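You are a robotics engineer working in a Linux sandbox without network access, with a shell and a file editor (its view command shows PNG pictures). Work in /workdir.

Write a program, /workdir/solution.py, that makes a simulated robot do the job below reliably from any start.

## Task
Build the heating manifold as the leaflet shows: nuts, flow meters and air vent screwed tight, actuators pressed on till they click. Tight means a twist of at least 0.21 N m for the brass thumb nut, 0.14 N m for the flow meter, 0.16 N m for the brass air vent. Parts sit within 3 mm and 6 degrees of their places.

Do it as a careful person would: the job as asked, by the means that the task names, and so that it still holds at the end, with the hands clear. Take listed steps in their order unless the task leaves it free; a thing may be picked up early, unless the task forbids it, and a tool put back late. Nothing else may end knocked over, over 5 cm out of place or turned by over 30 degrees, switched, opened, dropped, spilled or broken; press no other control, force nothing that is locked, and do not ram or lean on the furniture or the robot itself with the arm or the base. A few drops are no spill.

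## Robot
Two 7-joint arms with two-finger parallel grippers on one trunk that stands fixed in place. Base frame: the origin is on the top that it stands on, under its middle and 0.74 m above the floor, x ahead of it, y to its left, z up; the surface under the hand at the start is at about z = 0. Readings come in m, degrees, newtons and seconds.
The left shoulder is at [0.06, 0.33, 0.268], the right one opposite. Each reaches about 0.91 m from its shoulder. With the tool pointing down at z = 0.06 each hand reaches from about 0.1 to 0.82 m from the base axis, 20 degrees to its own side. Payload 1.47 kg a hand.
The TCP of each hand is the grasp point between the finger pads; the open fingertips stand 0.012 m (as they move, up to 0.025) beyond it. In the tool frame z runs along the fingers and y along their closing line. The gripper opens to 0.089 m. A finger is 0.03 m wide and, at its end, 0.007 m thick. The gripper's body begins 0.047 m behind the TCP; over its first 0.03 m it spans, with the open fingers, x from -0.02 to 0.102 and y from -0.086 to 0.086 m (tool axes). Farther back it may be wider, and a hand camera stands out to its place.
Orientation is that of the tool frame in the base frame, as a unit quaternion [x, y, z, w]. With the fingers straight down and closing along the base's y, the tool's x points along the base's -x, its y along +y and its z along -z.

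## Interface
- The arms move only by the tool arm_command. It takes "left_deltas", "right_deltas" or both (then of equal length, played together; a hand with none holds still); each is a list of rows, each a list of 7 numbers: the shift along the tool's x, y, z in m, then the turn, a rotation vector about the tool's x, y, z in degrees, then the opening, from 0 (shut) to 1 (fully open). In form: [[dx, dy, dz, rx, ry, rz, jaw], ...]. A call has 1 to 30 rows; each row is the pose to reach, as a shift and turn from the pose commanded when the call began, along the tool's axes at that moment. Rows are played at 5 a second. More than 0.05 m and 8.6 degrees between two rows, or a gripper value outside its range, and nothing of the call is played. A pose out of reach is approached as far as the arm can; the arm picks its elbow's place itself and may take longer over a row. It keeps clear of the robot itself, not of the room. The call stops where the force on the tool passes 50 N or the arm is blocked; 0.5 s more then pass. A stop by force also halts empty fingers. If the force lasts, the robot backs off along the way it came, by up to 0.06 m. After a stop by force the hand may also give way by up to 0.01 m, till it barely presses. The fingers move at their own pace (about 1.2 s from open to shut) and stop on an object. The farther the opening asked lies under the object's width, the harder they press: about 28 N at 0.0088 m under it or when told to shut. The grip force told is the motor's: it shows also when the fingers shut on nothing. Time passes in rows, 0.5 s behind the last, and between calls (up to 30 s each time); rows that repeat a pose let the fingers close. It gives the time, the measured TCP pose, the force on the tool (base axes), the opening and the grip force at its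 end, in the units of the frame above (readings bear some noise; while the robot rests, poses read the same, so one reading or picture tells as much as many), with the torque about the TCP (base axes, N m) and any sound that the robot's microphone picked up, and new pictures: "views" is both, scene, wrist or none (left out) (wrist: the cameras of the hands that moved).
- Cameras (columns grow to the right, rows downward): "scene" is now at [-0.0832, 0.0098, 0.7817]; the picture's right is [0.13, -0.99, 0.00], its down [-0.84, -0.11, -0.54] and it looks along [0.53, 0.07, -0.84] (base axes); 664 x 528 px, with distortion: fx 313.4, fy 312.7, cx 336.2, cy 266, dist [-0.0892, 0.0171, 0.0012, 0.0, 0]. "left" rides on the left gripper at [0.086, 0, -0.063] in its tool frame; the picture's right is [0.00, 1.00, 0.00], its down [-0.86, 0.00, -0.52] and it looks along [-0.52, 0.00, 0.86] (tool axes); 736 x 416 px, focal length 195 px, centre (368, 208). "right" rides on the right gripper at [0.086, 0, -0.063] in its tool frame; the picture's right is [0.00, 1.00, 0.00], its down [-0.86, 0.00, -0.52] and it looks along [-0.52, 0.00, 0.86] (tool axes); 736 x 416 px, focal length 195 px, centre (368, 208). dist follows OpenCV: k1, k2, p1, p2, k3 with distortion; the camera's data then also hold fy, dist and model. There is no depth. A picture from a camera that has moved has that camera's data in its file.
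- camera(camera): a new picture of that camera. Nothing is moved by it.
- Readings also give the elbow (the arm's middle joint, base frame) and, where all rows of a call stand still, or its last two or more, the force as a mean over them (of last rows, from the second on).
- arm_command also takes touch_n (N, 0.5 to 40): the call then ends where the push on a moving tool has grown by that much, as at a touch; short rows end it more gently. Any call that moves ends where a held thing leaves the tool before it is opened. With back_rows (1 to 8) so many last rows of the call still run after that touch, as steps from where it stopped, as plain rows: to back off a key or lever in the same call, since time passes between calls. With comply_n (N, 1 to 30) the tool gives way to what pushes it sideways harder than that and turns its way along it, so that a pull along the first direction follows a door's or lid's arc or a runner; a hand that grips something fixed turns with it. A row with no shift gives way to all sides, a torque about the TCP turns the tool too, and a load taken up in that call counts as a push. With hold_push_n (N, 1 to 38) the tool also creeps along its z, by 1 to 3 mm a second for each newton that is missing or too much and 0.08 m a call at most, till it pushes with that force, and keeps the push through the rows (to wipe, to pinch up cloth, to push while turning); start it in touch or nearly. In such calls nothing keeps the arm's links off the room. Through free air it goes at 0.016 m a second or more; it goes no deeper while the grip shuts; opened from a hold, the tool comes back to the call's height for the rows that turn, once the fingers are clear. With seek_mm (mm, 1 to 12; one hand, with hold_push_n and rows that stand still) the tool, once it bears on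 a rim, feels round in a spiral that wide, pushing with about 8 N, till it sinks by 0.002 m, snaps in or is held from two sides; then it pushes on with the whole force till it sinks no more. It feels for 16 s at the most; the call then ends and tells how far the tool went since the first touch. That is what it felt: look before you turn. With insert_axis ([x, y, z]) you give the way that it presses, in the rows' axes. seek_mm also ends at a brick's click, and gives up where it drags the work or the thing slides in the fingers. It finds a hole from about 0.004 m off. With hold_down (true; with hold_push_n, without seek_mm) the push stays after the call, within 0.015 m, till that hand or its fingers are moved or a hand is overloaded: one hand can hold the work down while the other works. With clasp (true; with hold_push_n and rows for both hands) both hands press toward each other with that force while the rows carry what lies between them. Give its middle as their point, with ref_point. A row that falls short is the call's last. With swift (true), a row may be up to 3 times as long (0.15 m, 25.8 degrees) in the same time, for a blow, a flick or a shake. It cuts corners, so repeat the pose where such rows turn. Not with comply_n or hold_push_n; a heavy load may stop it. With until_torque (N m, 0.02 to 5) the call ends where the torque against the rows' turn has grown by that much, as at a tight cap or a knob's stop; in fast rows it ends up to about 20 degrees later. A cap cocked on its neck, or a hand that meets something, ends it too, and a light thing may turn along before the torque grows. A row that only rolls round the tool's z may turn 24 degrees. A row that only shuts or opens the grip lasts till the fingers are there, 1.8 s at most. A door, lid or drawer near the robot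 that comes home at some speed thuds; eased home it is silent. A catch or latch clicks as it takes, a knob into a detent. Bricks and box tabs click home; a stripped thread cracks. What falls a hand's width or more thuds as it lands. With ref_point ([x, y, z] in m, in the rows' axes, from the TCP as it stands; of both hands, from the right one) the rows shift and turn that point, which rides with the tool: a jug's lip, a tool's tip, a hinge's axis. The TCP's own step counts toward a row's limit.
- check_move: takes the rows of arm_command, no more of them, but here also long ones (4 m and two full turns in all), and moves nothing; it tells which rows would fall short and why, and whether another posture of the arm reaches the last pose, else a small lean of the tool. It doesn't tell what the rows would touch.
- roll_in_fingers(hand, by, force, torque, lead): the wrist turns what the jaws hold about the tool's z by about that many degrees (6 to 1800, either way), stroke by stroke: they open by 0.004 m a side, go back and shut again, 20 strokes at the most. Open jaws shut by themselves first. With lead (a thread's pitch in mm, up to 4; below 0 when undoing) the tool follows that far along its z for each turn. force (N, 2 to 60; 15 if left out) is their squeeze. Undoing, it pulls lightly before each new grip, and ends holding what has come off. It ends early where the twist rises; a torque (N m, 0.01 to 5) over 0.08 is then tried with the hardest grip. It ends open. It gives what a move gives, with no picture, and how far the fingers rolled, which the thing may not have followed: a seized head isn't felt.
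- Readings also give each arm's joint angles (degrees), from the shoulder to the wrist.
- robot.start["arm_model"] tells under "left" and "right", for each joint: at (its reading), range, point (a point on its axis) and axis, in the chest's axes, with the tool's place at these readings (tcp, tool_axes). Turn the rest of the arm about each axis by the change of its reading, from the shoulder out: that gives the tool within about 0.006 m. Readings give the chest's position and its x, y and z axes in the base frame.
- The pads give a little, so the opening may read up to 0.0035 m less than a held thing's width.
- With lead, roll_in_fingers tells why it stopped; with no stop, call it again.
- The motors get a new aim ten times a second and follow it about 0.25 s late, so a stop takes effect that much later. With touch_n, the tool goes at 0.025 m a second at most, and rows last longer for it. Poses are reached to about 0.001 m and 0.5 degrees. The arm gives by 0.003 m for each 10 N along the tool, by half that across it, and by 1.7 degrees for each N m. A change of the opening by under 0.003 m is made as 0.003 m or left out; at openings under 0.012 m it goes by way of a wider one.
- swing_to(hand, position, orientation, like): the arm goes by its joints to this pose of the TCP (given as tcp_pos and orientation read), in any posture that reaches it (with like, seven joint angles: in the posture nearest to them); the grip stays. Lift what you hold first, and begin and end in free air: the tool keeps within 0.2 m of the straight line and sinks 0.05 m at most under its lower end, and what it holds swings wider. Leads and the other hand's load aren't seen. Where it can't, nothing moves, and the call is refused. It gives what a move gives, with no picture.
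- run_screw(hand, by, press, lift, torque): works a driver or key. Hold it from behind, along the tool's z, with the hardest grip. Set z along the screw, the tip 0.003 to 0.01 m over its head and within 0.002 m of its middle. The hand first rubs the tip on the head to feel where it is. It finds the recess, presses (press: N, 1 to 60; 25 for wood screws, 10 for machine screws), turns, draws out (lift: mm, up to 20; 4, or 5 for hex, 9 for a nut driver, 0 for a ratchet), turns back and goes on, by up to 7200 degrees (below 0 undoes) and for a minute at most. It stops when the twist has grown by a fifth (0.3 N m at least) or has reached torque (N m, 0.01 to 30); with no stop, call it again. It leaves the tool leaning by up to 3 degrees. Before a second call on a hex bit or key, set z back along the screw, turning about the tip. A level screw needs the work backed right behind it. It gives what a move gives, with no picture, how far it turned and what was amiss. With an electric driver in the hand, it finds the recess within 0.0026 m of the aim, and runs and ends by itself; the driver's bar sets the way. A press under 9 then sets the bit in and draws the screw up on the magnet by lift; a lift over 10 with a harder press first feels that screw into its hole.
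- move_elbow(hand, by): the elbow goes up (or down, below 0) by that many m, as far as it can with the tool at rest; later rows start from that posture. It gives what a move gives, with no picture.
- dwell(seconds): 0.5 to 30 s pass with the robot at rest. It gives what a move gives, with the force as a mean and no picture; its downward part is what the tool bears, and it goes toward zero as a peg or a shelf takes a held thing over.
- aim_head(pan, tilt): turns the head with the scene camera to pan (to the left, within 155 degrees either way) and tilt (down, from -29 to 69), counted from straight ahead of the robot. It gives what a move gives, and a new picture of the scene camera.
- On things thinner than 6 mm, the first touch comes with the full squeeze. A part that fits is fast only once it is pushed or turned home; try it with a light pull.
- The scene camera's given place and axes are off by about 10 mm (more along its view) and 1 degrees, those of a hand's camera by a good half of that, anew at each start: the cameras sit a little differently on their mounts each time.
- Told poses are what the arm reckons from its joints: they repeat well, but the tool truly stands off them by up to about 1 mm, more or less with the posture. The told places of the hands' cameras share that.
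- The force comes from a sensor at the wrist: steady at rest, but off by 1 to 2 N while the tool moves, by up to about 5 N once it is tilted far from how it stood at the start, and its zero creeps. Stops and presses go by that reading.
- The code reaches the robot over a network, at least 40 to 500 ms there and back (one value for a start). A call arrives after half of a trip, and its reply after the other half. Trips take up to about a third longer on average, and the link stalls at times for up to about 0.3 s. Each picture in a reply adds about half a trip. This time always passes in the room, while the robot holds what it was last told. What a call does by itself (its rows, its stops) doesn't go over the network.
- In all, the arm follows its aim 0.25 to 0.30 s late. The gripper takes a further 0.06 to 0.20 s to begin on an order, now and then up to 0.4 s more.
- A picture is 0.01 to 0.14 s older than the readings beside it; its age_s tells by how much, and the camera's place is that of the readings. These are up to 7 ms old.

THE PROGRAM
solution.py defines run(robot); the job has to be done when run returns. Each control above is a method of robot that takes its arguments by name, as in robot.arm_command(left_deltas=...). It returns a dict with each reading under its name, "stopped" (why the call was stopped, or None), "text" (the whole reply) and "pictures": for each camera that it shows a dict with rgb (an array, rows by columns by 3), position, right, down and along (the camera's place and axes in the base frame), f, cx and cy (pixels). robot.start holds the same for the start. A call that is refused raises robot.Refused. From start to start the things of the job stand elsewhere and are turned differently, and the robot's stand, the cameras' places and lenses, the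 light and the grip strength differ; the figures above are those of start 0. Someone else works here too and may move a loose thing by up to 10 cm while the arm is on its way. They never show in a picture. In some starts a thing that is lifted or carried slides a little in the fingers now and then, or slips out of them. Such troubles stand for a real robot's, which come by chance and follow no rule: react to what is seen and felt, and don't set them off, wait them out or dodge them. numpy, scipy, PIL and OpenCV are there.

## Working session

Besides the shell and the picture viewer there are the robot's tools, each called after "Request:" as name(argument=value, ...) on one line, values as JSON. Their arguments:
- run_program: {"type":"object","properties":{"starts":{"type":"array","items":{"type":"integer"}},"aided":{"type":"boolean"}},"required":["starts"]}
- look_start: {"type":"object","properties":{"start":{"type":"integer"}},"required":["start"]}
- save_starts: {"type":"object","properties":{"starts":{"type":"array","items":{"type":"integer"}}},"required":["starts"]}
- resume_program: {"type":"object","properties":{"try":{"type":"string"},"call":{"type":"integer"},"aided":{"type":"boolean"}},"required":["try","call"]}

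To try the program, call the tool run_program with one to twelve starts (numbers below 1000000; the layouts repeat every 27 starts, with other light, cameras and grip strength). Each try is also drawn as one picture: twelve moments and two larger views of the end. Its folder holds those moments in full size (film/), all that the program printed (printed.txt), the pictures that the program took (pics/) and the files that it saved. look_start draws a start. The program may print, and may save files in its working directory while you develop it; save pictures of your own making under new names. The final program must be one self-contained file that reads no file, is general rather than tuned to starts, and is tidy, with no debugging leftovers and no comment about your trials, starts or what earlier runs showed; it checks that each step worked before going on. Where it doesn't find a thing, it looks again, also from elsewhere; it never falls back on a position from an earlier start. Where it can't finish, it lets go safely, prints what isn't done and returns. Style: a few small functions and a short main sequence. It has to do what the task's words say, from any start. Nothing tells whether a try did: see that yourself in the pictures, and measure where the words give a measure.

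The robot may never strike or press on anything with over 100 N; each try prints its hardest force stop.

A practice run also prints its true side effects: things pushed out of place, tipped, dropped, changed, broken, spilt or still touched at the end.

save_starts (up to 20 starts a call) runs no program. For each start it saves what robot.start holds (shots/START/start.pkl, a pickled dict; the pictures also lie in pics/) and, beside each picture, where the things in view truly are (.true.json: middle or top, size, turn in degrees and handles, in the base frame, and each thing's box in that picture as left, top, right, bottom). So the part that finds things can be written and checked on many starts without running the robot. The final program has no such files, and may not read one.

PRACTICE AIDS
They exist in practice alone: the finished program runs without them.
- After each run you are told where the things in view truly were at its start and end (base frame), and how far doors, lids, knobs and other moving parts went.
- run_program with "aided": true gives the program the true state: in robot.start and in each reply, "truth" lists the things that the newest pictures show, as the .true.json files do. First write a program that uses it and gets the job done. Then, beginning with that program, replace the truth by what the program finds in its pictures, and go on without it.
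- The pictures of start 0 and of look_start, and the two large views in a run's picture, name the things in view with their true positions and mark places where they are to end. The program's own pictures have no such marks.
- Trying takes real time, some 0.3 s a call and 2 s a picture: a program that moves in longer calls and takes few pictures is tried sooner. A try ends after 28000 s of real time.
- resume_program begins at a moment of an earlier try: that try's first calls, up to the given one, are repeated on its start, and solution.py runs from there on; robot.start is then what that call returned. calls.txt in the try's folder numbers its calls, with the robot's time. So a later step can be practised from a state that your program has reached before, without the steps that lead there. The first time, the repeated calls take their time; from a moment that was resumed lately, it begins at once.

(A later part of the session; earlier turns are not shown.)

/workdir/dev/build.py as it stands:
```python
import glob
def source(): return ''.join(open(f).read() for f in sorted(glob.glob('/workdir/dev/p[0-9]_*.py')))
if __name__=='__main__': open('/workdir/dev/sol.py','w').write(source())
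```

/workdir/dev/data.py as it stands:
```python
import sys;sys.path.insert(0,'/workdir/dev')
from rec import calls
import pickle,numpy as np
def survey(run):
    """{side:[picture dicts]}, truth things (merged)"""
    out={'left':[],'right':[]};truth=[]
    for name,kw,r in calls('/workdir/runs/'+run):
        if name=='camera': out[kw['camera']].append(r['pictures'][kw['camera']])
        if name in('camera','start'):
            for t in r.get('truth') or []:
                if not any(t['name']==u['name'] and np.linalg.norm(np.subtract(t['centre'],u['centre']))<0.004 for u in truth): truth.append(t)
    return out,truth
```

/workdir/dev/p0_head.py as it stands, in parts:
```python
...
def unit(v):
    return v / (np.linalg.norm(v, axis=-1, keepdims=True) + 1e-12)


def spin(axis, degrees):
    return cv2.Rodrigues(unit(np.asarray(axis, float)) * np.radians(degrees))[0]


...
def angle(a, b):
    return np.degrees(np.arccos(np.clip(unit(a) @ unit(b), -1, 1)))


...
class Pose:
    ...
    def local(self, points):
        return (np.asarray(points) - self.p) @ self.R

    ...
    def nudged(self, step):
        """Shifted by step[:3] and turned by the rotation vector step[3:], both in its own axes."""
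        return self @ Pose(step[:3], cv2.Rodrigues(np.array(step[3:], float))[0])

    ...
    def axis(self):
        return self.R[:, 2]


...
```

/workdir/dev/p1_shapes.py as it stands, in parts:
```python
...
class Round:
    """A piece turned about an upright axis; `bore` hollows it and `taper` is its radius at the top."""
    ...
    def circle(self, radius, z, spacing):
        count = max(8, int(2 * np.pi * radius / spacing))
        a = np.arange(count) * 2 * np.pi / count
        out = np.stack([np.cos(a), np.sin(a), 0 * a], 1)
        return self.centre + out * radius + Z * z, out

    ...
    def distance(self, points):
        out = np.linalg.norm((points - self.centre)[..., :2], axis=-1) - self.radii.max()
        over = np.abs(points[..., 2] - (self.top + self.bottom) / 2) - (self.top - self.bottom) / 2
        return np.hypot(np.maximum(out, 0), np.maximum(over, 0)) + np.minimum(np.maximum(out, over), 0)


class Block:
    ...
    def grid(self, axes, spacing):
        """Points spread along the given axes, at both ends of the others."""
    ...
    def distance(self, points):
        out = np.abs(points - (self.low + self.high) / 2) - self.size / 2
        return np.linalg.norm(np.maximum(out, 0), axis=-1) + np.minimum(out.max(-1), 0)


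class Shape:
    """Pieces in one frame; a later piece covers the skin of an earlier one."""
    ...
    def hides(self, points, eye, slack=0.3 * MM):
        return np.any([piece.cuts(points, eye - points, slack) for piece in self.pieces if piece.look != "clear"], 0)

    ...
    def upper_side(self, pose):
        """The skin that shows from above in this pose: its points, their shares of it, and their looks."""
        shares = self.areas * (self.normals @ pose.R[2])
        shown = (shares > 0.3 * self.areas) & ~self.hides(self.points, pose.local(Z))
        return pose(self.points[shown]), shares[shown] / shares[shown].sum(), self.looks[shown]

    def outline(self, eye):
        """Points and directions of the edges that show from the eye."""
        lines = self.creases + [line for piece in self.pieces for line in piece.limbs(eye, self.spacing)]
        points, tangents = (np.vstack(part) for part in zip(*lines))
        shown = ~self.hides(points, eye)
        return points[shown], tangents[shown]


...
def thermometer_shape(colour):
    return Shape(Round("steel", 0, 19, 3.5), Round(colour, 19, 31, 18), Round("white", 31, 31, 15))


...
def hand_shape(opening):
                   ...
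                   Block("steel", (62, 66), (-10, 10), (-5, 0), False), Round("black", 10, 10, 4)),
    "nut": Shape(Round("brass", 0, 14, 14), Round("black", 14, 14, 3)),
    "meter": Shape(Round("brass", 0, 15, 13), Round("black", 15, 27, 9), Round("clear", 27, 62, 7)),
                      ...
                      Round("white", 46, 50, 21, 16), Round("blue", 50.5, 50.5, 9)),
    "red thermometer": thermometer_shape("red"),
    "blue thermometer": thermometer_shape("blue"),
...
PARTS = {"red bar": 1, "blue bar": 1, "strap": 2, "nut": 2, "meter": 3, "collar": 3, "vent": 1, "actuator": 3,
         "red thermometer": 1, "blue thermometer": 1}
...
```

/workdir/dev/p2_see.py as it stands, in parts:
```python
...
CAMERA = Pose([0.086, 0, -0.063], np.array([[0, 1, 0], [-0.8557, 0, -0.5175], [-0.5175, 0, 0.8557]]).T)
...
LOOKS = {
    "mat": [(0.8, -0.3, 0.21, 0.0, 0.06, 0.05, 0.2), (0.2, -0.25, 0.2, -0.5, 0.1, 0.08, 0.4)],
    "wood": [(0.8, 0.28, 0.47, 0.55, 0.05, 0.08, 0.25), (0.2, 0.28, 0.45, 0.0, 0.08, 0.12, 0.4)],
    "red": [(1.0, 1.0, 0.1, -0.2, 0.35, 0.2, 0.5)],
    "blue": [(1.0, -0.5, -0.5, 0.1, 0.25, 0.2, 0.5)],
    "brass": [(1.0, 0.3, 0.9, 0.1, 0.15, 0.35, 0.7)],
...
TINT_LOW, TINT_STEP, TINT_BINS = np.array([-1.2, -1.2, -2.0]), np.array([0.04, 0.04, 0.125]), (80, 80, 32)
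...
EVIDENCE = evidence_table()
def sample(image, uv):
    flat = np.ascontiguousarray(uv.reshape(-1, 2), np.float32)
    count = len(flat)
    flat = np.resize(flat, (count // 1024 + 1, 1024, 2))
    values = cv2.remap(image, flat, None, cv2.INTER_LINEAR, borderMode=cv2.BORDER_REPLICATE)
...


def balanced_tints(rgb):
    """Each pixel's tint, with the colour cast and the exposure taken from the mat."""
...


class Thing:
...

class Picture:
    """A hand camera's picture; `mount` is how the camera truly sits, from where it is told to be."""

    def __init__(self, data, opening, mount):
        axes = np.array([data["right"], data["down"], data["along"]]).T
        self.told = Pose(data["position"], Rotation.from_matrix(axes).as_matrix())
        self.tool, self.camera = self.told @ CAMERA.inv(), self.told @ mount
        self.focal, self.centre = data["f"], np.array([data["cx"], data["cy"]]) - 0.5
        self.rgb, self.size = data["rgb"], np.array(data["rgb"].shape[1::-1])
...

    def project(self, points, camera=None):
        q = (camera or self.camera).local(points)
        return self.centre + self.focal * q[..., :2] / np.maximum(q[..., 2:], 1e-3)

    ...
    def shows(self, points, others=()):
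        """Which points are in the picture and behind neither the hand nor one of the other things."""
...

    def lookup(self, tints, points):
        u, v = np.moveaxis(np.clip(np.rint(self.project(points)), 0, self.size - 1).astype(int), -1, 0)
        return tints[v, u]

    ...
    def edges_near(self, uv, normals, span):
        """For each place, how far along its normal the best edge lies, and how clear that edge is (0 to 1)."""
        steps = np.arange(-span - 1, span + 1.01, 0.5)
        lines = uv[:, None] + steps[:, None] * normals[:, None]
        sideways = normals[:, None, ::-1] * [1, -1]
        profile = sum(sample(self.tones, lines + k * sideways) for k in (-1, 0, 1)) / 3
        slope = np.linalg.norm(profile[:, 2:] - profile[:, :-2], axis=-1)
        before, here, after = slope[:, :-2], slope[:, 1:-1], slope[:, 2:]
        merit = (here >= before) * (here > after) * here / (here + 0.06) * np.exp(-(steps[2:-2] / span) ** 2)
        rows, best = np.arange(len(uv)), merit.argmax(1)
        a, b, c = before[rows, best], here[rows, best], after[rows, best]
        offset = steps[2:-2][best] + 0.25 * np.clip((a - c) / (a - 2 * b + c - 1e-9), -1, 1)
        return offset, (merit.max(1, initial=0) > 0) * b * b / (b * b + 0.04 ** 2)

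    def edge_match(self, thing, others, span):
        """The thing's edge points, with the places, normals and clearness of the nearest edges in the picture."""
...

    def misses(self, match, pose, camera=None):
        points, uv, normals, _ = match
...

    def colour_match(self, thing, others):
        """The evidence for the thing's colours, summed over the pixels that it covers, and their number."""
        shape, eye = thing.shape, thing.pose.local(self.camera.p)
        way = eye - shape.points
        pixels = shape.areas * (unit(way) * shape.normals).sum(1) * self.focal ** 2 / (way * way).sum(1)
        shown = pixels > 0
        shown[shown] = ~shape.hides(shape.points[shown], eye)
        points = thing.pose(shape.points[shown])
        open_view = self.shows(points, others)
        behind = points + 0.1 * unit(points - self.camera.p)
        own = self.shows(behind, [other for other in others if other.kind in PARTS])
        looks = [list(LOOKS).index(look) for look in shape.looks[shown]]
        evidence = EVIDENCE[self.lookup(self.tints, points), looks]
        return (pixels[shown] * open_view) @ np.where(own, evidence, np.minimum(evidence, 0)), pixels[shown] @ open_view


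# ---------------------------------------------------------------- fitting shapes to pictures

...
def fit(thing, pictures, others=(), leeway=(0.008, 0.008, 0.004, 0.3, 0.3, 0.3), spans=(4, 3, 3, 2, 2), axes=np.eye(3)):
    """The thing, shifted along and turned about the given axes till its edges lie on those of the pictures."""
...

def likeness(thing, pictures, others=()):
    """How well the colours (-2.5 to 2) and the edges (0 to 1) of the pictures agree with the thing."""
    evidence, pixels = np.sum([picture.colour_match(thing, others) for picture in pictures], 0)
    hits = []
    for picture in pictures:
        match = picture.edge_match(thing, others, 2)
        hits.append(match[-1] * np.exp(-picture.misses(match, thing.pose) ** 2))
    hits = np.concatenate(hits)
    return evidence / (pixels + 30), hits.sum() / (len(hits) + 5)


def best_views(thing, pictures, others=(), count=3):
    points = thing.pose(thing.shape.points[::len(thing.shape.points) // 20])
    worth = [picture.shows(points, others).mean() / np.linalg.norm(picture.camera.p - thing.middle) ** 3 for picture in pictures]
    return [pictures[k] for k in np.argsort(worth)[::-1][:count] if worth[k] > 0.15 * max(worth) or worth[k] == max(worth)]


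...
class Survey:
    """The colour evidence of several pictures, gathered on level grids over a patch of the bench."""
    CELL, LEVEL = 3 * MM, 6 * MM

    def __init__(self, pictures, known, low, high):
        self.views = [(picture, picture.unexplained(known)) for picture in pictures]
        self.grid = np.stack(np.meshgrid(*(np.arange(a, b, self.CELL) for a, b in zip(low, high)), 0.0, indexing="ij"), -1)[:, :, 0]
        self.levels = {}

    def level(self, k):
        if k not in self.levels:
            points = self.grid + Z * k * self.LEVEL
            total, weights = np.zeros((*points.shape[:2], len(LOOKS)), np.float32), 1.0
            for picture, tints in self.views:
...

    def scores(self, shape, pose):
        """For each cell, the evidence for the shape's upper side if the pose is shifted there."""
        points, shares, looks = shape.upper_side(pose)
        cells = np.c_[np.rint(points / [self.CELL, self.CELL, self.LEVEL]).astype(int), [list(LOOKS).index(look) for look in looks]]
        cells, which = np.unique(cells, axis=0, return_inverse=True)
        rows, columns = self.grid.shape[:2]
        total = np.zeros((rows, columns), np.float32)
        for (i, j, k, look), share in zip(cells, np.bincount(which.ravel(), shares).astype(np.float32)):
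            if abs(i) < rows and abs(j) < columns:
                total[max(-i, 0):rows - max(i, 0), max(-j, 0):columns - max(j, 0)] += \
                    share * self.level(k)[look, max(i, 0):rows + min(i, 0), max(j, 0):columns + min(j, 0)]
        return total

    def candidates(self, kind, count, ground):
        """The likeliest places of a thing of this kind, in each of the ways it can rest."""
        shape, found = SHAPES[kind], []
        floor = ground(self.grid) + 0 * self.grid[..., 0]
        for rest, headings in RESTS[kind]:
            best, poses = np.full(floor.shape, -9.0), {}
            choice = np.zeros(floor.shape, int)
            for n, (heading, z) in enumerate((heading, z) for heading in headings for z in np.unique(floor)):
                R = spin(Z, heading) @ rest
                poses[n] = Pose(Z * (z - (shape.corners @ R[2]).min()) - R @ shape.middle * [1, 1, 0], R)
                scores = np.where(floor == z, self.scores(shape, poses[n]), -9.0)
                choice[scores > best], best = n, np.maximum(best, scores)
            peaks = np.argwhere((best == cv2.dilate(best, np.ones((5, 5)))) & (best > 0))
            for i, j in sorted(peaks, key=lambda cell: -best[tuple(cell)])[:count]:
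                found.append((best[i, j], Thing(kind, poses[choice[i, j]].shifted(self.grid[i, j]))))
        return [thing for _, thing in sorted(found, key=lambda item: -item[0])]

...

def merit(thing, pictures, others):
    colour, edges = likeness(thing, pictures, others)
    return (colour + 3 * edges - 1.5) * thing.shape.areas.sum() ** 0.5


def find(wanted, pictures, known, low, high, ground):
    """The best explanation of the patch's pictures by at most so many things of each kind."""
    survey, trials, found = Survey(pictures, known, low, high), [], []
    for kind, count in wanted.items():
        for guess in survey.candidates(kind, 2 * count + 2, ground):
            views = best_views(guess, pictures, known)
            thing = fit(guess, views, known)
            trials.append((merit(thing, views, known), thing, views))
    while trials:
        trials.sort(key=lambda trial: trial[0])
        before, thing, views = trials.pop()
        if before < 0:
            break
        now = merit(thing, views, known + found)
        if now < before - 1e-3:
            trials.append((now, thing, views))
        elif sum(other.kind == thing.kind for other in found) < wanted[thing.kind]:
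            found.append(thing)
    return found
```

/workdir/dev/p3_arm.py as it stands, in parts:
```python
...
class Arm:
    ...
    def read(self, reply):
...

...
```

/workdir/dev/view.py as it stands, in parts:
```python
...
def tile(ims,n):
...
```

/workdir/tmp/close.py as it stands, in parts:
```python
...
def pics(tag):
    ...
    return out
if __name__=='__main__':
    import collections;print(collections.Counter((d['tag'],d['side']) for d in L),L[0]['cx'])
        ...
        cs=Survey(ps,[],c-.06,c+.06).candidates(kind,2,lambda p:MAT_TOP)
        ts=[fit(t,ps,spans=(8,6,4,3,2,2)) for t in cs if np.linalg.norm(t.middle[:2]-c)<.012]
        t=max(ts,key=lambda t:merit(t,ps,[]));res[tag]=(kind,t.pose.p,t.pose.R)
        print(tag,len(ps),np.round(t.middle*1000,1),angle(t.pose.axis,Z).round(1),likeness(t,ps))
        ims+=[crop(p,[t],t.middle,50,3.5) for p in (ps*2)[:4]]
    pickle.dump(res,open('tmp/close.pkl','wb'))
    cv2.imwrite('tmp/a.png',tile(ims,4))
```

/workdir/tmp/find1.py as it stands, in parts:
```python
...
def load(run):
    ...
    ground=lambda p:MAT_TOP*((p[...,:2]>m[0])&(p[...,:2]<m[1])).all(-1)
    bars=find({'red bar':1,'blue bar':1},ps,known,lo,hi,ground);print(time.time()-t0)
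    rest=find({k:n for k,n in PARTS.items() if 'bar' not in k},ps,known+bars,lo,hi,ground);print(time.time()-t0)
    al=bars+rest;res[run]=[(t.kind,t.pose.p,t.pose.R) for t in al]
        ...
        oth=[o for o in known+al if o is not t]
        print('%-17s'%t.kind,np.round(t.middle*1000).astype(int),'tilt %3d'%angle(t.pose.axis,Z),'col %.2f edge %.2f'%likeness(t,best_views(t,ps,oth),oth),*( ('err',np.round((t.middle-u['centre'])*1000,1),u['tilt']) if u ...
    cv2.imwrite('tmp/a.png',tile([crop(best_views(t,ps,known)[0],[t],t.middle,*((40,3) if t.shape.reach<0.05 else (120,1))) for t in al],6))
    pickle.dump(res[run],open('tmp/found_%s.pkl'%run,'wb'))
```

View /workdir/tmp/a.png

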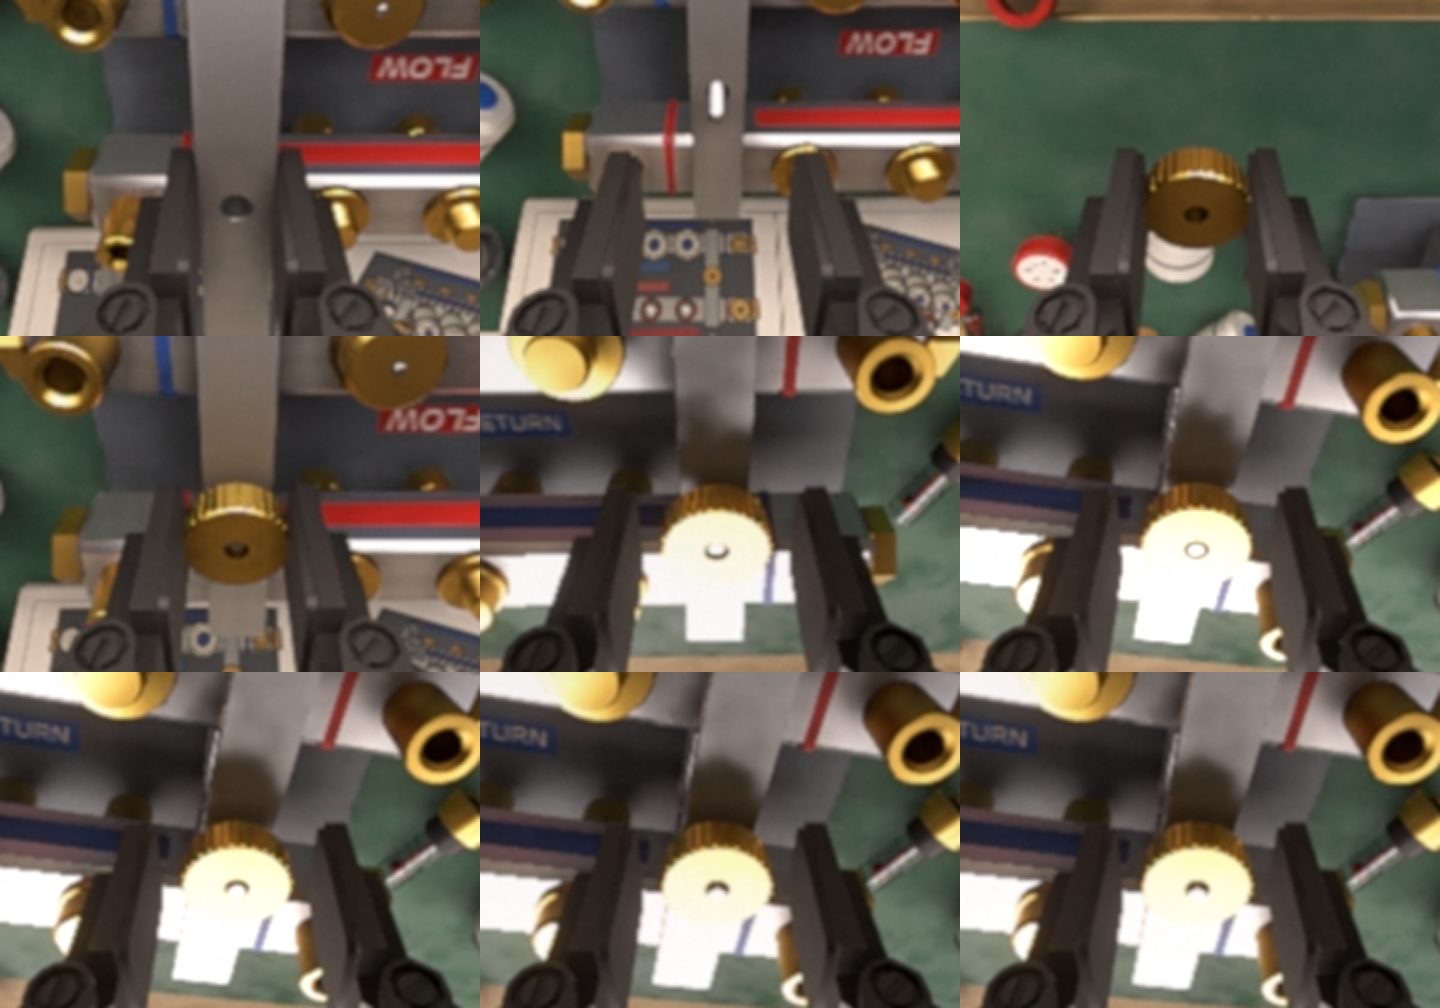

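```bash
cd /workdir; python - <<'E'
s=open('dev/p2_see.py').read()
a=s.index('class Picture:');b=s.index('    def project(self')
s=s[:a]+'''def edge_field(tones):
    """For each pixel, how clearly an edge peaks there, as a vector at twice the angle of its normal (length to 127)."""
    gx, gy = (cv2.Sobel(tones, -1, k, 1 - k, scale=0.25) for k in (1, 0))
    xx, yy, xy = (cv2.GaussianBlur(product.sum(-1), (0, 0), 0.6) for product in (gx * gx, gy * gy, gx * gy))
    peak = cv2.dilate(xx + yy, np.ones((3, 3))) + 0.06 ** 2
    return (127 * np.stack([xx - yy, 2 * xy], -1) / peak[..., None]).astype(np.int8)


class Picture:
    """A hand camera's picture; `mount` is how the camera truly sits, from where it is told to be."""

    def __init__(self, data, opening, mount):
        axes = np.array([data["right"], data["down"], data["along"]]).T
        self.told = Pose(data["position"], Rotation.from_matrix(axes).as_matrix())
        self.tool, self.camera = self.told @ CAMERA.inv(), self.told @ mount
        self.focal, self.centre = data["f"], np.array([data["cx"], data["cy"]]) - 0.5
        self.rgb, self.size = data["rgb"], np.array(data["rgb"].shape[1::-1])
        self.field = edge_field(self.tones(self.rgb))
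        bins = ((balanced_tints(self.rgb) - TINT_LOW) / TINT_STEP).astype(int)
        self.tints = np.ravel_multi_index(np.moveaxis(bins, -1, 0), TINT_BINS, mode="clip").astype(np.int32)
        self.hand = Thing("hand", self.tool, hand_shape(round(opening, 3)))

    @staticmethod
    def tones(rgb):
        """Colours on a scale where a change of hue counts for more than one of brightness."""
        logs = np.log(rgb.astype(np.float32) + 25)
        return logs - 0.72 * logs.mean(-1, keepdims=True)

'''+s[b:]
s=s.replace('''    def lookup(self, tints, points):
        u, v = np.moveaxis(np.clip(np.rint(self.project(points)), 0, self.size - 1).astype(int), -1, 0)
        return tints[v, u]''','''    def lookup(self, image, points):
        u, v = np.moveaxis(np.clip(np.rint(self.project(points)), 0, self.size - 1).astype(int), -1, 0)
        return image[v, u]''')
s=s.replace("profile = sum(sample(self.tones, lines + k * sideways) for k in (-1, 0, 1)) / 3","profile = self.tones(np.mean([sample(self.rgb, lines + k * sideways) for k in (-1, 0, 1)], 0))")
a=s.index('    def colour_match(');b=s.index('# ---------------------------------------------------------------- fitting')
s=s[:a]+'''    def agreement(self, thing, others, turns, shifts):
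        """For each turn about its middle and shift of the thing: colour evidence, pixels covered, edge evidence, edge length."""
        shape, eye, middle = thing.shape, thing.pose.local(self.camera.p), thing.middle
        moved = lambda points: (points - middle) @ turns.transpose(0, 2, 1) + (middle + shifts)[:, None]
        way = eye - shape.points
        pixels = shape.areas * (unit(way) * shape.normals).sum(1) * self.focal ** 2 / (way * way).sum(1)
        shown = pixels > 0
        shown[shown] = ~shape.hides(shape.points[shown], eye)
        points = thing.pose(shape.points[shown])
        pixels = pixels[shown] * self.shows(points, others)
        own = self.shows(points + 0.1 * unit(points - self.camera.p), [other for other in others if other.kind in PARTS])
        colours = EVIDENCE[self.lookup(self.tints, moved(points)), [list(LOOKS).index(look) for look in shape.looks[shown]]]
        points, _, normals = self.outline(thing, others)
        nx, ny = normals.T
        edges = (self.lookup(self.field, moved(thing.pose(points))) * np.c_[nx * nx - ny * ny, 2 * nx * ny]).sum((1, 2)) / 127
        spacing = shape.spacing * self.focal / np.linalg.norm(eye - shape.middle)
        return np.array(np.broadcast_arrays(np.where(own, colours, np.minimum(colours, 0)) @ pixels, pixels.sum(), edges * spacing, len(points) * spacing))


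'''+s[b:]
a=s.index('def likeness(');b=s.index('def best_views(')
s=s[:a]+'''def likeness(thing, pictures, others=(), turns=np.eye(3)[None], shifts=np.zeros((1, 3))):
    """How well the colours (-2.5 to 2) and the edges (-1 to 1) of the pictures agree with the thing."""
    colours, pixels, edges, length = sum(picture.agreement(thing, others, turns, shifts) for picture in pictures)
    return colours / (pixels + 30), edges / (length + 15)


def settle(thing, pictures, others=(), spread=(0.003, 0.003, 0.002, 0.15, 0.15, 0.2), axes=np.eye(3)):
    """The thing, moved to the best pose nearby by trying many at a time in a narrowing spread."""
    dice = np.random.default_rng(0)
    for share in (1.0, 0.8, 0.55, 0.35):
        steps = dice.normal(size=(200, 6)) * spread * share
        steps = np.c_[steps[:, :3] @ axes.T, steps[:, 3:] @ axes.T]
        colours, edges = likeness(thing, pictures, others, Rotation.from_rotvec(steps[:, 3:]).as_matrix(), steps[:, :3])
        step = steps[np.argsort(colours + 2 * edges)[-5:]].mean(0)
        pivot = Pose(thing.middle)
        thing = Thing(thing.kind, pivot.nudged(step) @ pivot.inv() @ thing.pose, thing.shape)
    return thing


'''+s[b:]
s=s.replace('''    CELL, LEVEL = 3 * MM, 6 * MM

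    def __init__(self, pictures, known, low, high):
''','''    LEVEL = 6 * MM

    def __init__(self, pictures, known, low, high, cell=3 * MM):
        self.cell = cell
''').replace('self.CELL','self.cell')
a=s.index('    def scores(');b=s.index('        rows, columns = self.grid.shape[:2]')
s=s[:a]+'''    def scores(self, shape, pose):
        """For each cell, the evidence for the shape's upper side, less that for more of the same around it."""
        points, shares, looks = shape.upper_side(pose)
        around = np.vstack([points[::3] + 7 * MM * way for way in (X, Y, -X, -Y)])
        bare = shape.distance(pose.local(around)) > 5.5 * MM
        looks = np.array([list(LOOKS).index(look) for look in looks])
        points, looks = np.vstack([points, around[bare]]), np.r_[looks, np.tile(looks[::3], 4)[bare]]
        shares = np.r_[shares, np.full(bare.sum(), -0.6 / bare.sum())]
        cells, which = np.unique(np.c_[np.rint(points / [self.cell, self.cell, self.LEVEL]).astype(int), looks], axis=0, return_inverse=True)
'''+s[b:]
s=s.replace("& (best > 0))","& (best > 0.9))")
a=s.index('def merit(');b=s.index('    while trials:')
s=s[:a]+'''def merit(thing, pictures, others):
    colour, edges = likeness(thing, pictures, others)
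    return (min(colour[0], 8 * edges[0] - 1) + 3 * edges[0] - 1.2) * thing.shape.areas.sum() ** 0.5


def polished(guess, views, known):
    """The guess fitted to the views; a thing that lies may as well point the other way."""
    starts = [guess]
    if abs(guess.pose.axis[2]) < 0.3 and guess.shape.reach < 0.05:
        pivot = Pose(guess.middle)
        starts.append(Thing(guess.kind, Pose(pivot.p, spin(Z, 180)) @ pivot.inv() @ guess.pose))
    spread = np.r_[0.003, 0.003, 0.002, np.array([0.005, 0.005, 0.007]) / guess.shape.reach]
    return max((fit(settle(start, views, known, spread), views, known, spans=(3, 2, 2)) for start in starts),
               key=lambda thing: merit(thing, views, known))


def find(wanted, survey, pictures, known, ground):
    """The best explanation of the survey's pictures by at most so many things of each kind."""
    trials, found = [], []
    for kind, count in wanted.items():
        for guess in survey.candidates(kind, count + 2, ground):
            views = best_views(guess, pictures, known)
            thing = polished(guess, views, known)
            trials.append((merit(thing, views, known), thing, views))
'''+s[b:]
open('dev/p2_see.py','w').write(s)
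s=open('dev/p1_shapes.py').read()
s=s.replace('Shape(Round("brass", 0, 14, 14), Round("black", 14, 14, 3))','Shape(Round("brass", 0, 5, 7), Round("brass", 5, 14, 14), Round("black", 14, 14, 3))')
open('dev/p1_shapes.py','w').write(s)
s=open('tmp/close.py').read()
s=s.replace("fit(t,ps,spans=(8,6,4,3,2,2))","polished(t,ps,[])").replace("for p in (ps*2)[:4]","for p in ps[:3]").replace("tile(ims,4)","tile(ims,6)").replace("50,3.5","45,2.8")
open('tmp/close.py','w').write(s)
s=open('tmp/find1.py').read()
s=s.replace("find({'red bar':1,'blue bar':1},ps,known,lo,hi,ground)","find({'red bar':1,'blue bar':1},Survey(ps,known,lo,hi,6*MM),ps,known,ground)").replace("},ps,known+bars,lo,hi,ground)","},Survey(ps,known+bars,lo,hi),ps,known+bars,ground)").replace("%likeness(t,best_views(t,ps,oth),oth)","%tuple(np.ravel(likeness(t,best_views(t,ps,oth),oth)))")
open('tmp/find1.py','w').write(s)
E
python tmp/close.py | tail -6
```

```text
nut 3 [ 208.1 -198.3   17.5] 38.5 (array([0.6794081]), array([0.43476747]))
meter 3 [ 365.9 -143.    18.6] 96.4 (array([1.03359749]), array([0.35403057]))
act 3 [ 333.5 -208.    30.2] 88.9 (array([1.79377137]), array([0.56369764]))
thermo 3 [ 357.8 -290.1   24.6] 1.3 (array([1.94393514]), array([0.80498718]))
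vent 3 [ 248.1 -395.    19.3] 70.3 (array([1.4210879]), array([0.39255719]))
collar 3 [ 417.6 -373.9   15.9] 1.1 (array([1.87833797]), array([0.63293124]))<string>:596: RuntimeWarning: divide by zero encountered in divide
```

View /workdir/tmp/a.png

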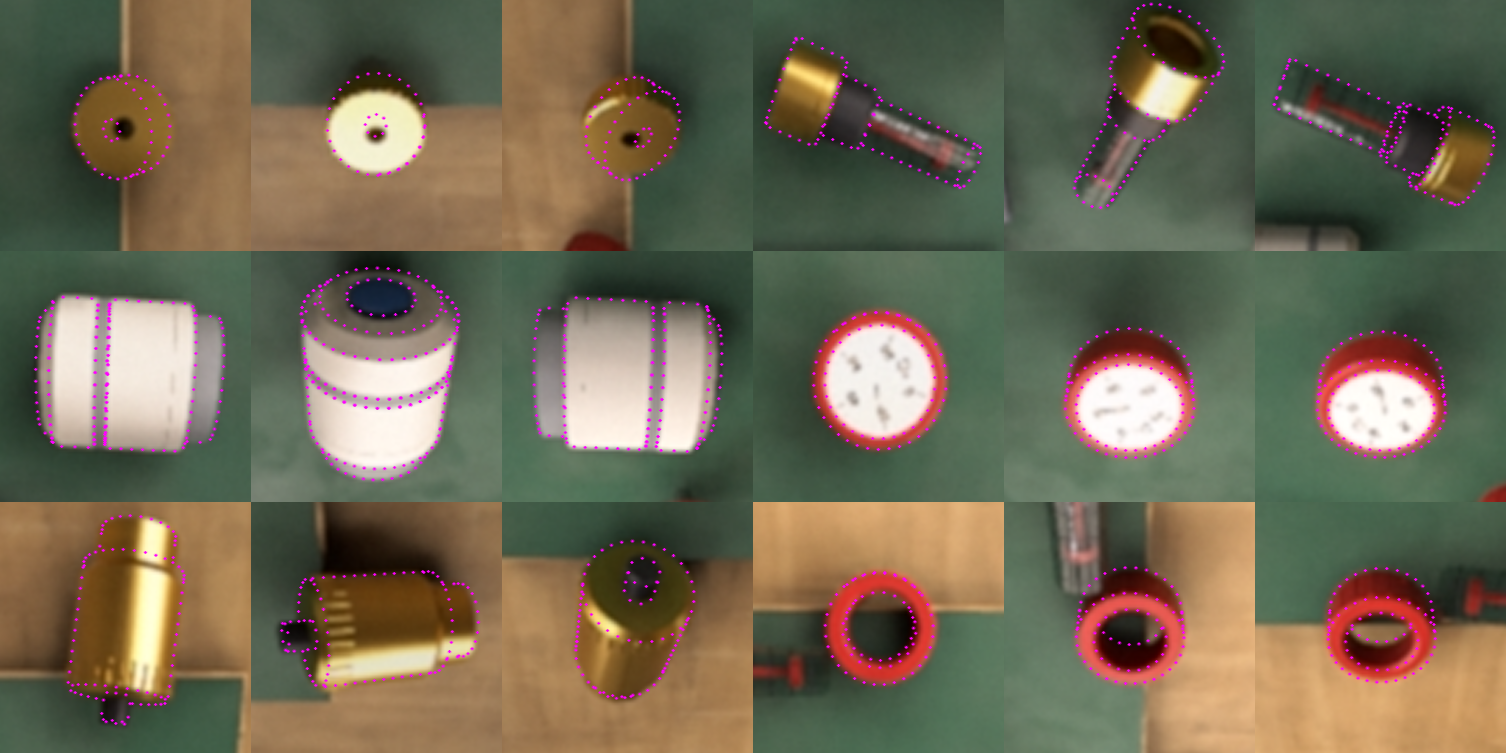

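```bash
cd /workdir; sed -i 's/-0.6 \/ bare.sum()/-0.6 \/ max(bare.sum(), 1)/; s/(best > 0.9))/(best > 0.5))/' dev/p2_see.py; cat > tmp/shapefit.py <<'E'
exec(open('tmp/close.py').read().split("if __name__")[0])
res=pickle.load(open('tmp/close.pkl','rb'))
res['nut']=('nut',np.array([.209,-.198,.009]),np.eye(3))
M={'nut':(lambda a,r,h:Shape(Round("brass",0,a,7),Round("brass",a,14,r),Round("black",14,14,h),spacing=1.5),[5,14,3]),
'vent':(lambda a,b,c,r1,r2,r3:Shape(Round("brass",0,a,r1),Round("brass",a,b,r2),Round("black",b,c,r3),spacing=1.5),[13,47,56,11,15,4]),
'meter':(lambda a,b,c,r1,r2,r3,bo:Shape(Round("brass",0,a,r1,bore=bo),Round("black",a,b,r2),Round("clear",b,c,r3),spacing=1.5),[15,27,62,13,9,7,8]),
'act':(lambda a,b,c,d,e,r1,r2,r3,r4:Shape(Round("grey",0,a,r1),Round("white",a,b,r2),Round("grey",b,c,r2),Round("white",c,d,r2),Round("white",d,e,r2,r3),Round("blue",e+.5,e+.5,r4),spacing=1.5),[8,31,34,46,50,18,21,16,9]),
'thermo':(lambda a,r,r2:Shape(Round("steel",0,a,3.5),Round("red",a,31,r),Round("white",31,31,r2),spacing=1.5),[19,18,15]),
'collar':(lambda h,r,b:Shape(Round("red",0,h,r,bore=b),spacing=1.5),[13,15.5,10.5])}
for tag,(mk,x) in M.items():
    ps=pics(tag);kind,p,R=res[tag];t=Thing(kind,Pose(p,R),mk(*x));x=list(x)
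    def q(t):
        m=[p.edge_match(t,[],2) for p in ps];w=np.concatenate([a[-1] for a in m]);e=np.concatenate([p.misses(a,t.pose) for p,a in zip(ps,m)])
        return (w*np.exp(-(e/.7)**2)).mean()
    for it in range(3):
        t=fit(Thing(kind,t.pose,mk(*x)),ps,spans=(3,2,2))
        for k in range(len(x)):
            c=[x[:k]+[x[k]+d]+x[k+1:] for d in np.arange(-1.5,1.6,.25)]
            x=max(c,key=lambda y:q(Thing(kind,t.pose,mk(*y))))
    print(tag,[float(v) for v in x],q(t).round(2),np.round(t.middle*1000,1),angle(t.pose.axis,Z).round(1))
    res[tag]=(kind,t.pose.p,t.pose.R)
pickle.dump(res,open('tmp/close2.pkl','wb'))
E
python tmp/shapefit.py; python - <<'E'
import pickle,glob
seen={}
for f in glob.glob('/workdir/shots/*/pics/*.true.json'):
    import json
    for t in json.load(open(f))['things']: seen[t['name']]=t['size']
print(seen)
E
```

```text
nut [5.5, 14.0, 1.75] 0.61 [ 208.8 -198.1   15.9] 5.0
vent [14.25, 47.25, 56.0, 11.5, 15.0, 4.25] 0.48 [ 248.1 -394.3   19.8] 70.3
meter [15.25, 27.0, 62.5, 12.0, 9.5, 7.0, 10.5] 0.48 [ 365.9 -142.9   19.2] 98.6
act [8.25, 30.75, 34.25, 45.0, 49.25, 17.75, 21.25, 17.0, 9.25] 0.65 [ 332.8 -208.    29.8] 90.3
thermo [21.5, 18.25, 15.25] 0.74 [ 358.  -290.    24.5] 1.1
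collar [12.5, 15.25, 9.5] 0.57 [ 417.  -373.8   15.9] 3.2
{'red flow bar': [0.31, 0.032, 0.075], 'blue return bar': [0.31, 0.032, 0.075], 'clamp strap': [0.02, 0.132, 0.015], 'red lock collar': [0.031, 0.031, 0.013], 'red thermometer': [0.036, 0.036, 0.031], 'blue thermometer': [0.036, 0.036, 0.031], 'brass thumb nut': [0.028, 0.028, 0.014], 'flow meter': [0.026, 0.026, 0.062], 'brass air vent': [0.031, 0.031, 0.056], 'white actuator': [0.042, 0.042, 0.051]}
```

```bash
cd /workdir; python - <<'E'
s=open('dev/p1_shapes.py').read()
a=s.index('    "nut": Shape');b=s.index('    "red thermometer": thermometer_shape')
s=s[:a]+'''    "nut": Shape(Round("brass", 0, 5.5, 7), Round("brass", 5.5, 14, 14), Round("black", 14, 14, 2.5)),
    "meter": Shape(Round("brass", 0, 15, 12.5), Round("black", 15, 27, 9.5), Round("clear", 27, 62, 7)),
    "collar": Shape(Round("red", 0, 13, 15.3, bore=9.8)),
    "vent": Shape(Round("brass", 0, 14, 11.5), Round("brass", 14, 47, 15), Round("black", 47, 56, 4.2)),
    "actuator": Shape(Round("grey", 0, 8.2, 17.8), Round("white", 8.2, 31, 21), Round("grey", 31, 34.2, 21), Round("white", 34.2, 45.5, 21),
                      Round("white", 45.5, 50, 21, 17), Round("blue", 50, 51, 9.2)),
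'''+s[b:]
s=s.replace('Round("steel", 0, 19, 3.5), Round(colour, 19, 31, 18), Round("white", 31, 31, 15)','Round("steel", 0, 21, 3.5), Round(colour, 21, 31, 18), Round("white", 31, 31, 15.2)')
open('dev/p1_shapes.py','w').write(s)
E
python tmp/find1.py 009_start3 009_start5 009_start15 009_start6 | awk '{print}' | cut -c1-100
```

```text
009_start3 mat [[-0.196, -0.429], [0.323, 0.429]] 0.6592073440551758
9.146039485931396
20.00159478187561
blue bar          [260 223  31] tilt  87 col 1.66 edge 0.43 err [1.  1.  1.1] 82
red bar           [421 464  46] tilt   1 col 1.43 edge 0.48 err [-0.1  0.7 -0.7] 0
strap             [ 333 -533    5] tilt  10 col 0.36 edge 0.40 err [ 174.  -622.2   -8.9] 10
red thermometer   [ 345 -176   24] tilt   1 col 1.94 edge 0.70 err [-0.6 -0.2 -0.8] 0
blue thermometer  [ 502 -333   24] tilt   1 col 1.91 edge 0.69 err [ 0.   0.8 -0.8] 0
collar            [ 482 -263   15] tilt   2 col 1.88 edge 0.63 err [ 0.9  0.7 -0.9] 0
collar            [ 169 -340   15] tilt   0 col 1.62 edge 0.56 err [ 0.2 -1.1 -1.3] 0
nut               [ 228 -301   15] tilt   4 col 1.47 edge 0.55 err [ 0.7  0.7 -0.7] 0
nut               [231 351  17] tilt   6 col 1.20 edge 0.58 err [ 0.1 -0.2  0.7] 0
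meter             [ 341 -297   20] tilt  97 col 1.46 edge 0.32 err [ 0.4 -0.6  0.2] 97
collar            [ 527 -206   18] tilt  47 col 1.48 edge 0.47 err [-0.5 -0.1  2.3] 0
strap             [ 358 -533    5] tilt  10 col 0.68 edge 0.41 err [ 199.1 -622.1   -9. ] 10
meter             [225 -11  21] tilt  99 col 1.18 edge 0.33 err [-0.7  1.   0.9] 97
meter             [ 289 -188   18] tilt  99 col 1.13 edge 0.29 err [-1.  -0.9 -1.9] 97
009_start5 mat [[-0.199, -0.428], [0.272, 0.43]] 0.6678788661956787
10.504156351089478
21.550214529037476
red bar           [384 505  23] tilt  96 col 1.33 edge 0.47 err [-0.9 -0.8  0.6] 96
blue bar          [408 295  51] tilt   0 col 1.11 edge 0.48 err [ 0.2 -0.1 -0.4] 0
actuator          [ 568 -341   31] tilt  91 col 1.84 edge 0.52 err [ 200.5 -173.4    1.2] 90
strap             [ 342 -534    5] tilt   8 col 1.93 edge 0.39 err [  68.8 -438.5  -11.9] 0
strap             [ 507 -532    7] tilt   9 col 1.94 edge 0.38 err [ 233.6 -436.5   -9.5] 0
vent              [ 480 -199   24] tilt  89 col 1.84 edge 0.42 err [ 0.1 -0.1 -0.6] 90
red thermometer   [ 502 -268   25] tilt   1 col 1.78 edge 0.60 err [-0.6 -0.2 -0.5] 0
collar            [ 397 -299   17] tilt   4 col 1.90 edge 0.63 err [-0.6 -0.9  0.6] 0
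blue thermometer  [ 351 -394   11] tilt  54 col 1.37 edge 0.58 err [ 0.3 -0.3 -0.7] 54
collar            [ 420 -378   16] tilt   1 col 1.89 edge 0.60 err [-0.4 -0.6  0.4] 0
nut               [ 211 -106   15] tilt   1 col 1.62 edge 0.59 err [ 0.3 -1.2 -0.6] 0
collar            [ 202 -288   12] tilt  33 col 1.73 edge 0.48 err [ 0.7 -1.1 -1.3] 26
nut               [202 100  10] tilt  49 col 1.73 edge 0.40 err [ 0.6 -0.6 -2.3] 46
meter             [ 283 -389   16] tilt 112 col 1.12 edge 0.42 err [ 0.3  0.2 -0.3] 108
meter             [ 217 -366   19] tilt  99 col 1.26 edge 0.31 err [-0.6 -2.2  0.1] 99
meter             [ 349 -282   18] tilt  98 col 1.17 edge 0.32 err [-0.4 -1.5 -1.8] 97
009_start15 mat [[-0.198, -0.429], [0.273, 0.429]] 0.7540810108184814
9.745895862579346
21.841389417648315
blue bar          [408 296  51] tilt   0 col 1.21 edge 0.47 err [-0.2  1.  -0.4] 0
red bar           [342 400  50] tilt   3 col 1.11 edge 0.45 err [-0.2  1.6  0.1] 3
strap             [ 351 -536    0] tilt   8 col 1.04 edge 0.43 err [  94.3 -402.5  -16.8] 0
red thermometer   [ 572 -335   25] tilt   1 col 1.87 edge 0.73 err [-0.5 -0.5 -0.2] 0
blue thermometer  [ 465 -439   14] tilt 178 col 1.76 edge 0.64 err [ 0.7  0.3 -2.2] 180
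collar            [ 374 -141   17] tilt   5 col 1.91 edge 0.65 err [-0.3  0.1  1. ] 0
collar            [ 328 -253   17] tilt   3 col 1.87 edge 0.66 err [-0.3 -0.4  1. ] 0
collar            [ 457 -275   17] tilt   2 col 1.86 edge 0.63 err [-0.   0.4  0.5] 0
strap             [ 416 -535    1] tilt   8 col 1.10 edge 0.42 err [ 159.1 -402.5  -16.3] 0
nut               [217 294  16] tilt   4 col 1.61 edge 0.61 err [ 0.3  0.6 -0.2] 0
meter             [ 158 -259   11] tilt  97 col 1.39 edge 0.34 err [ 0.2 -1.   0.5] 97
meter             [ 401 -304   18] tilt 107 col 1.38 edge 0.33 err [-1.6 -3.  -1.5] 97
meter             [ 260 -258   20] tilt  98 col 1.05 edge 0.36 err [ 0.8 -0.9  0. ] 97
nut               [ 331 -308   17] tilt  12 col 0.59 edge 0.64 err [-1.1 -0.5  1. ] 0
vent              [ 190 -144   19] tilt  72 col 1.30 edge 0.22 err [-0.2 -0.7 -0.7] 106
009_start6 mat [[-0.2, -0.43], [0.271, 0.431]] 0.6107771396636963
9.160324096679688
19.42318105697632
blue bar          [240 222  47] tilt   2 col 1.21 edge 0.47 err [-0.2  0.8 -0.4] 3
red bar           [408 286  51] tilt   0 col 1.10 edge 0.50 err [ 0.1  0.5 -0.4] 0
actuator          [ 548 -427   30] tilt  89 col 1.92 edge 0.59 err [-1.9 -2.4 -0.1] 90
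strap             [ 268 -135   21] tilt  13 col 1.83 edge 0.50 err [ 0.2 -0.3  3.7] 0
blue thermometer  [ 334 -456   25] tilt   3 col 0.01 edge 0.70 err [-2.   0.7  0.3] 0
vent              [ 406 -310   26] tilt  90 col 1.78 edge 0.38 err [-1.5 -0.7  1.4] 90
collar            [ 299 -264   17] tilt   3 col 1.83 edge 0.65 err [-1.3 -0.6  1.1] 0
collar            [ 443 -242   17] tilt   3 col 1.87 edge 0.62 err [-0.9 -0.7  1.2] 0
collar            [ 218 -478   16] tilt   2 col 1.80 edge 0.61 err [-1.6  0.6 -0.3] 0
nut               [428 149  13] tilt  11 col 1.67 edge 0.65 err [ 1.4 -0.4 -2.6] 0
nut               [ 250 -285   17] tilt   7 col 1.48 edge 0.64 err [-1.5  0.4  1.3] 0
meter             [ 307 -350   19] tilt  98 col 1.31 edge 0.32 err [-0.5 -0.2 -1. ] 97
meter             [ 244 -379   20] tilt  96 col 1.01 edge 0.29 err [-1.4  0.4  0.1] 97
red thermometer   [ 334 -456   25] tilt   3 col -0.32 edge 0.69 err [-119.1  -81.3   -1.8] 90
```

```bash
cd /workdir; cat > tmp/find2.py <<'E'
exec(open('tmp/find1.py').read().split("if __name__")[0])
ims=[]
for run in ['009_start3','009_start15']:
    ps,known,T=load(run)
    known+=[Thing(k,Pose(p,R)) for k,p,R in pickle.load(open('tmp/found_%s.pkl'%run,'rb')) if 'bar' in k]
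    lo,hi=(-0.02,-0.65),(0.68,0.65)
    sv=Survey(ps,known,lo,hi);m=sv.mat()
    ground=lambda p:MAT_TOP*((p[...,:2]>m[0])&(p[...,:2]<m[1])).all(-1)
    names=list(LOOKS);lv=sv.level(4)
    g=lambda k:np.clip(lv[names.index(k)],0,2)/2
    im=np.stack([g('white'),np.maximum(g('white'),g('mat')*.5+g('brass')),np.maximum(g('white'),g('wood')*.7+g('brass')+g('red'))],-1).clip(0,1)
    im=cv2.resize((im*255).astype('u1')[::-1,::-1],None,fx=3,fy=3,interpolation=cv2.INTER_NEAREST)
    for kind,col in (('actuator',(255,0,255)),('strap',(255,255,0))):
        for n,t in enumerate(sv.candidates(kind,14,ground)[:20]):
            u,v=int((hi[1]-t.middle[1])*1000),int((hi[0]-t.middle[0])*1000);cv2.circle(im,(u,v),4,col,-1);cv2.putText(im,str(n),(u+4,v),0,.5,col,2)
    ims.append(im)
cv2.imwrite('tmp/a.png',np.vstack(ims))
E
python tmp/find2.py
```

```text
(no output)
```

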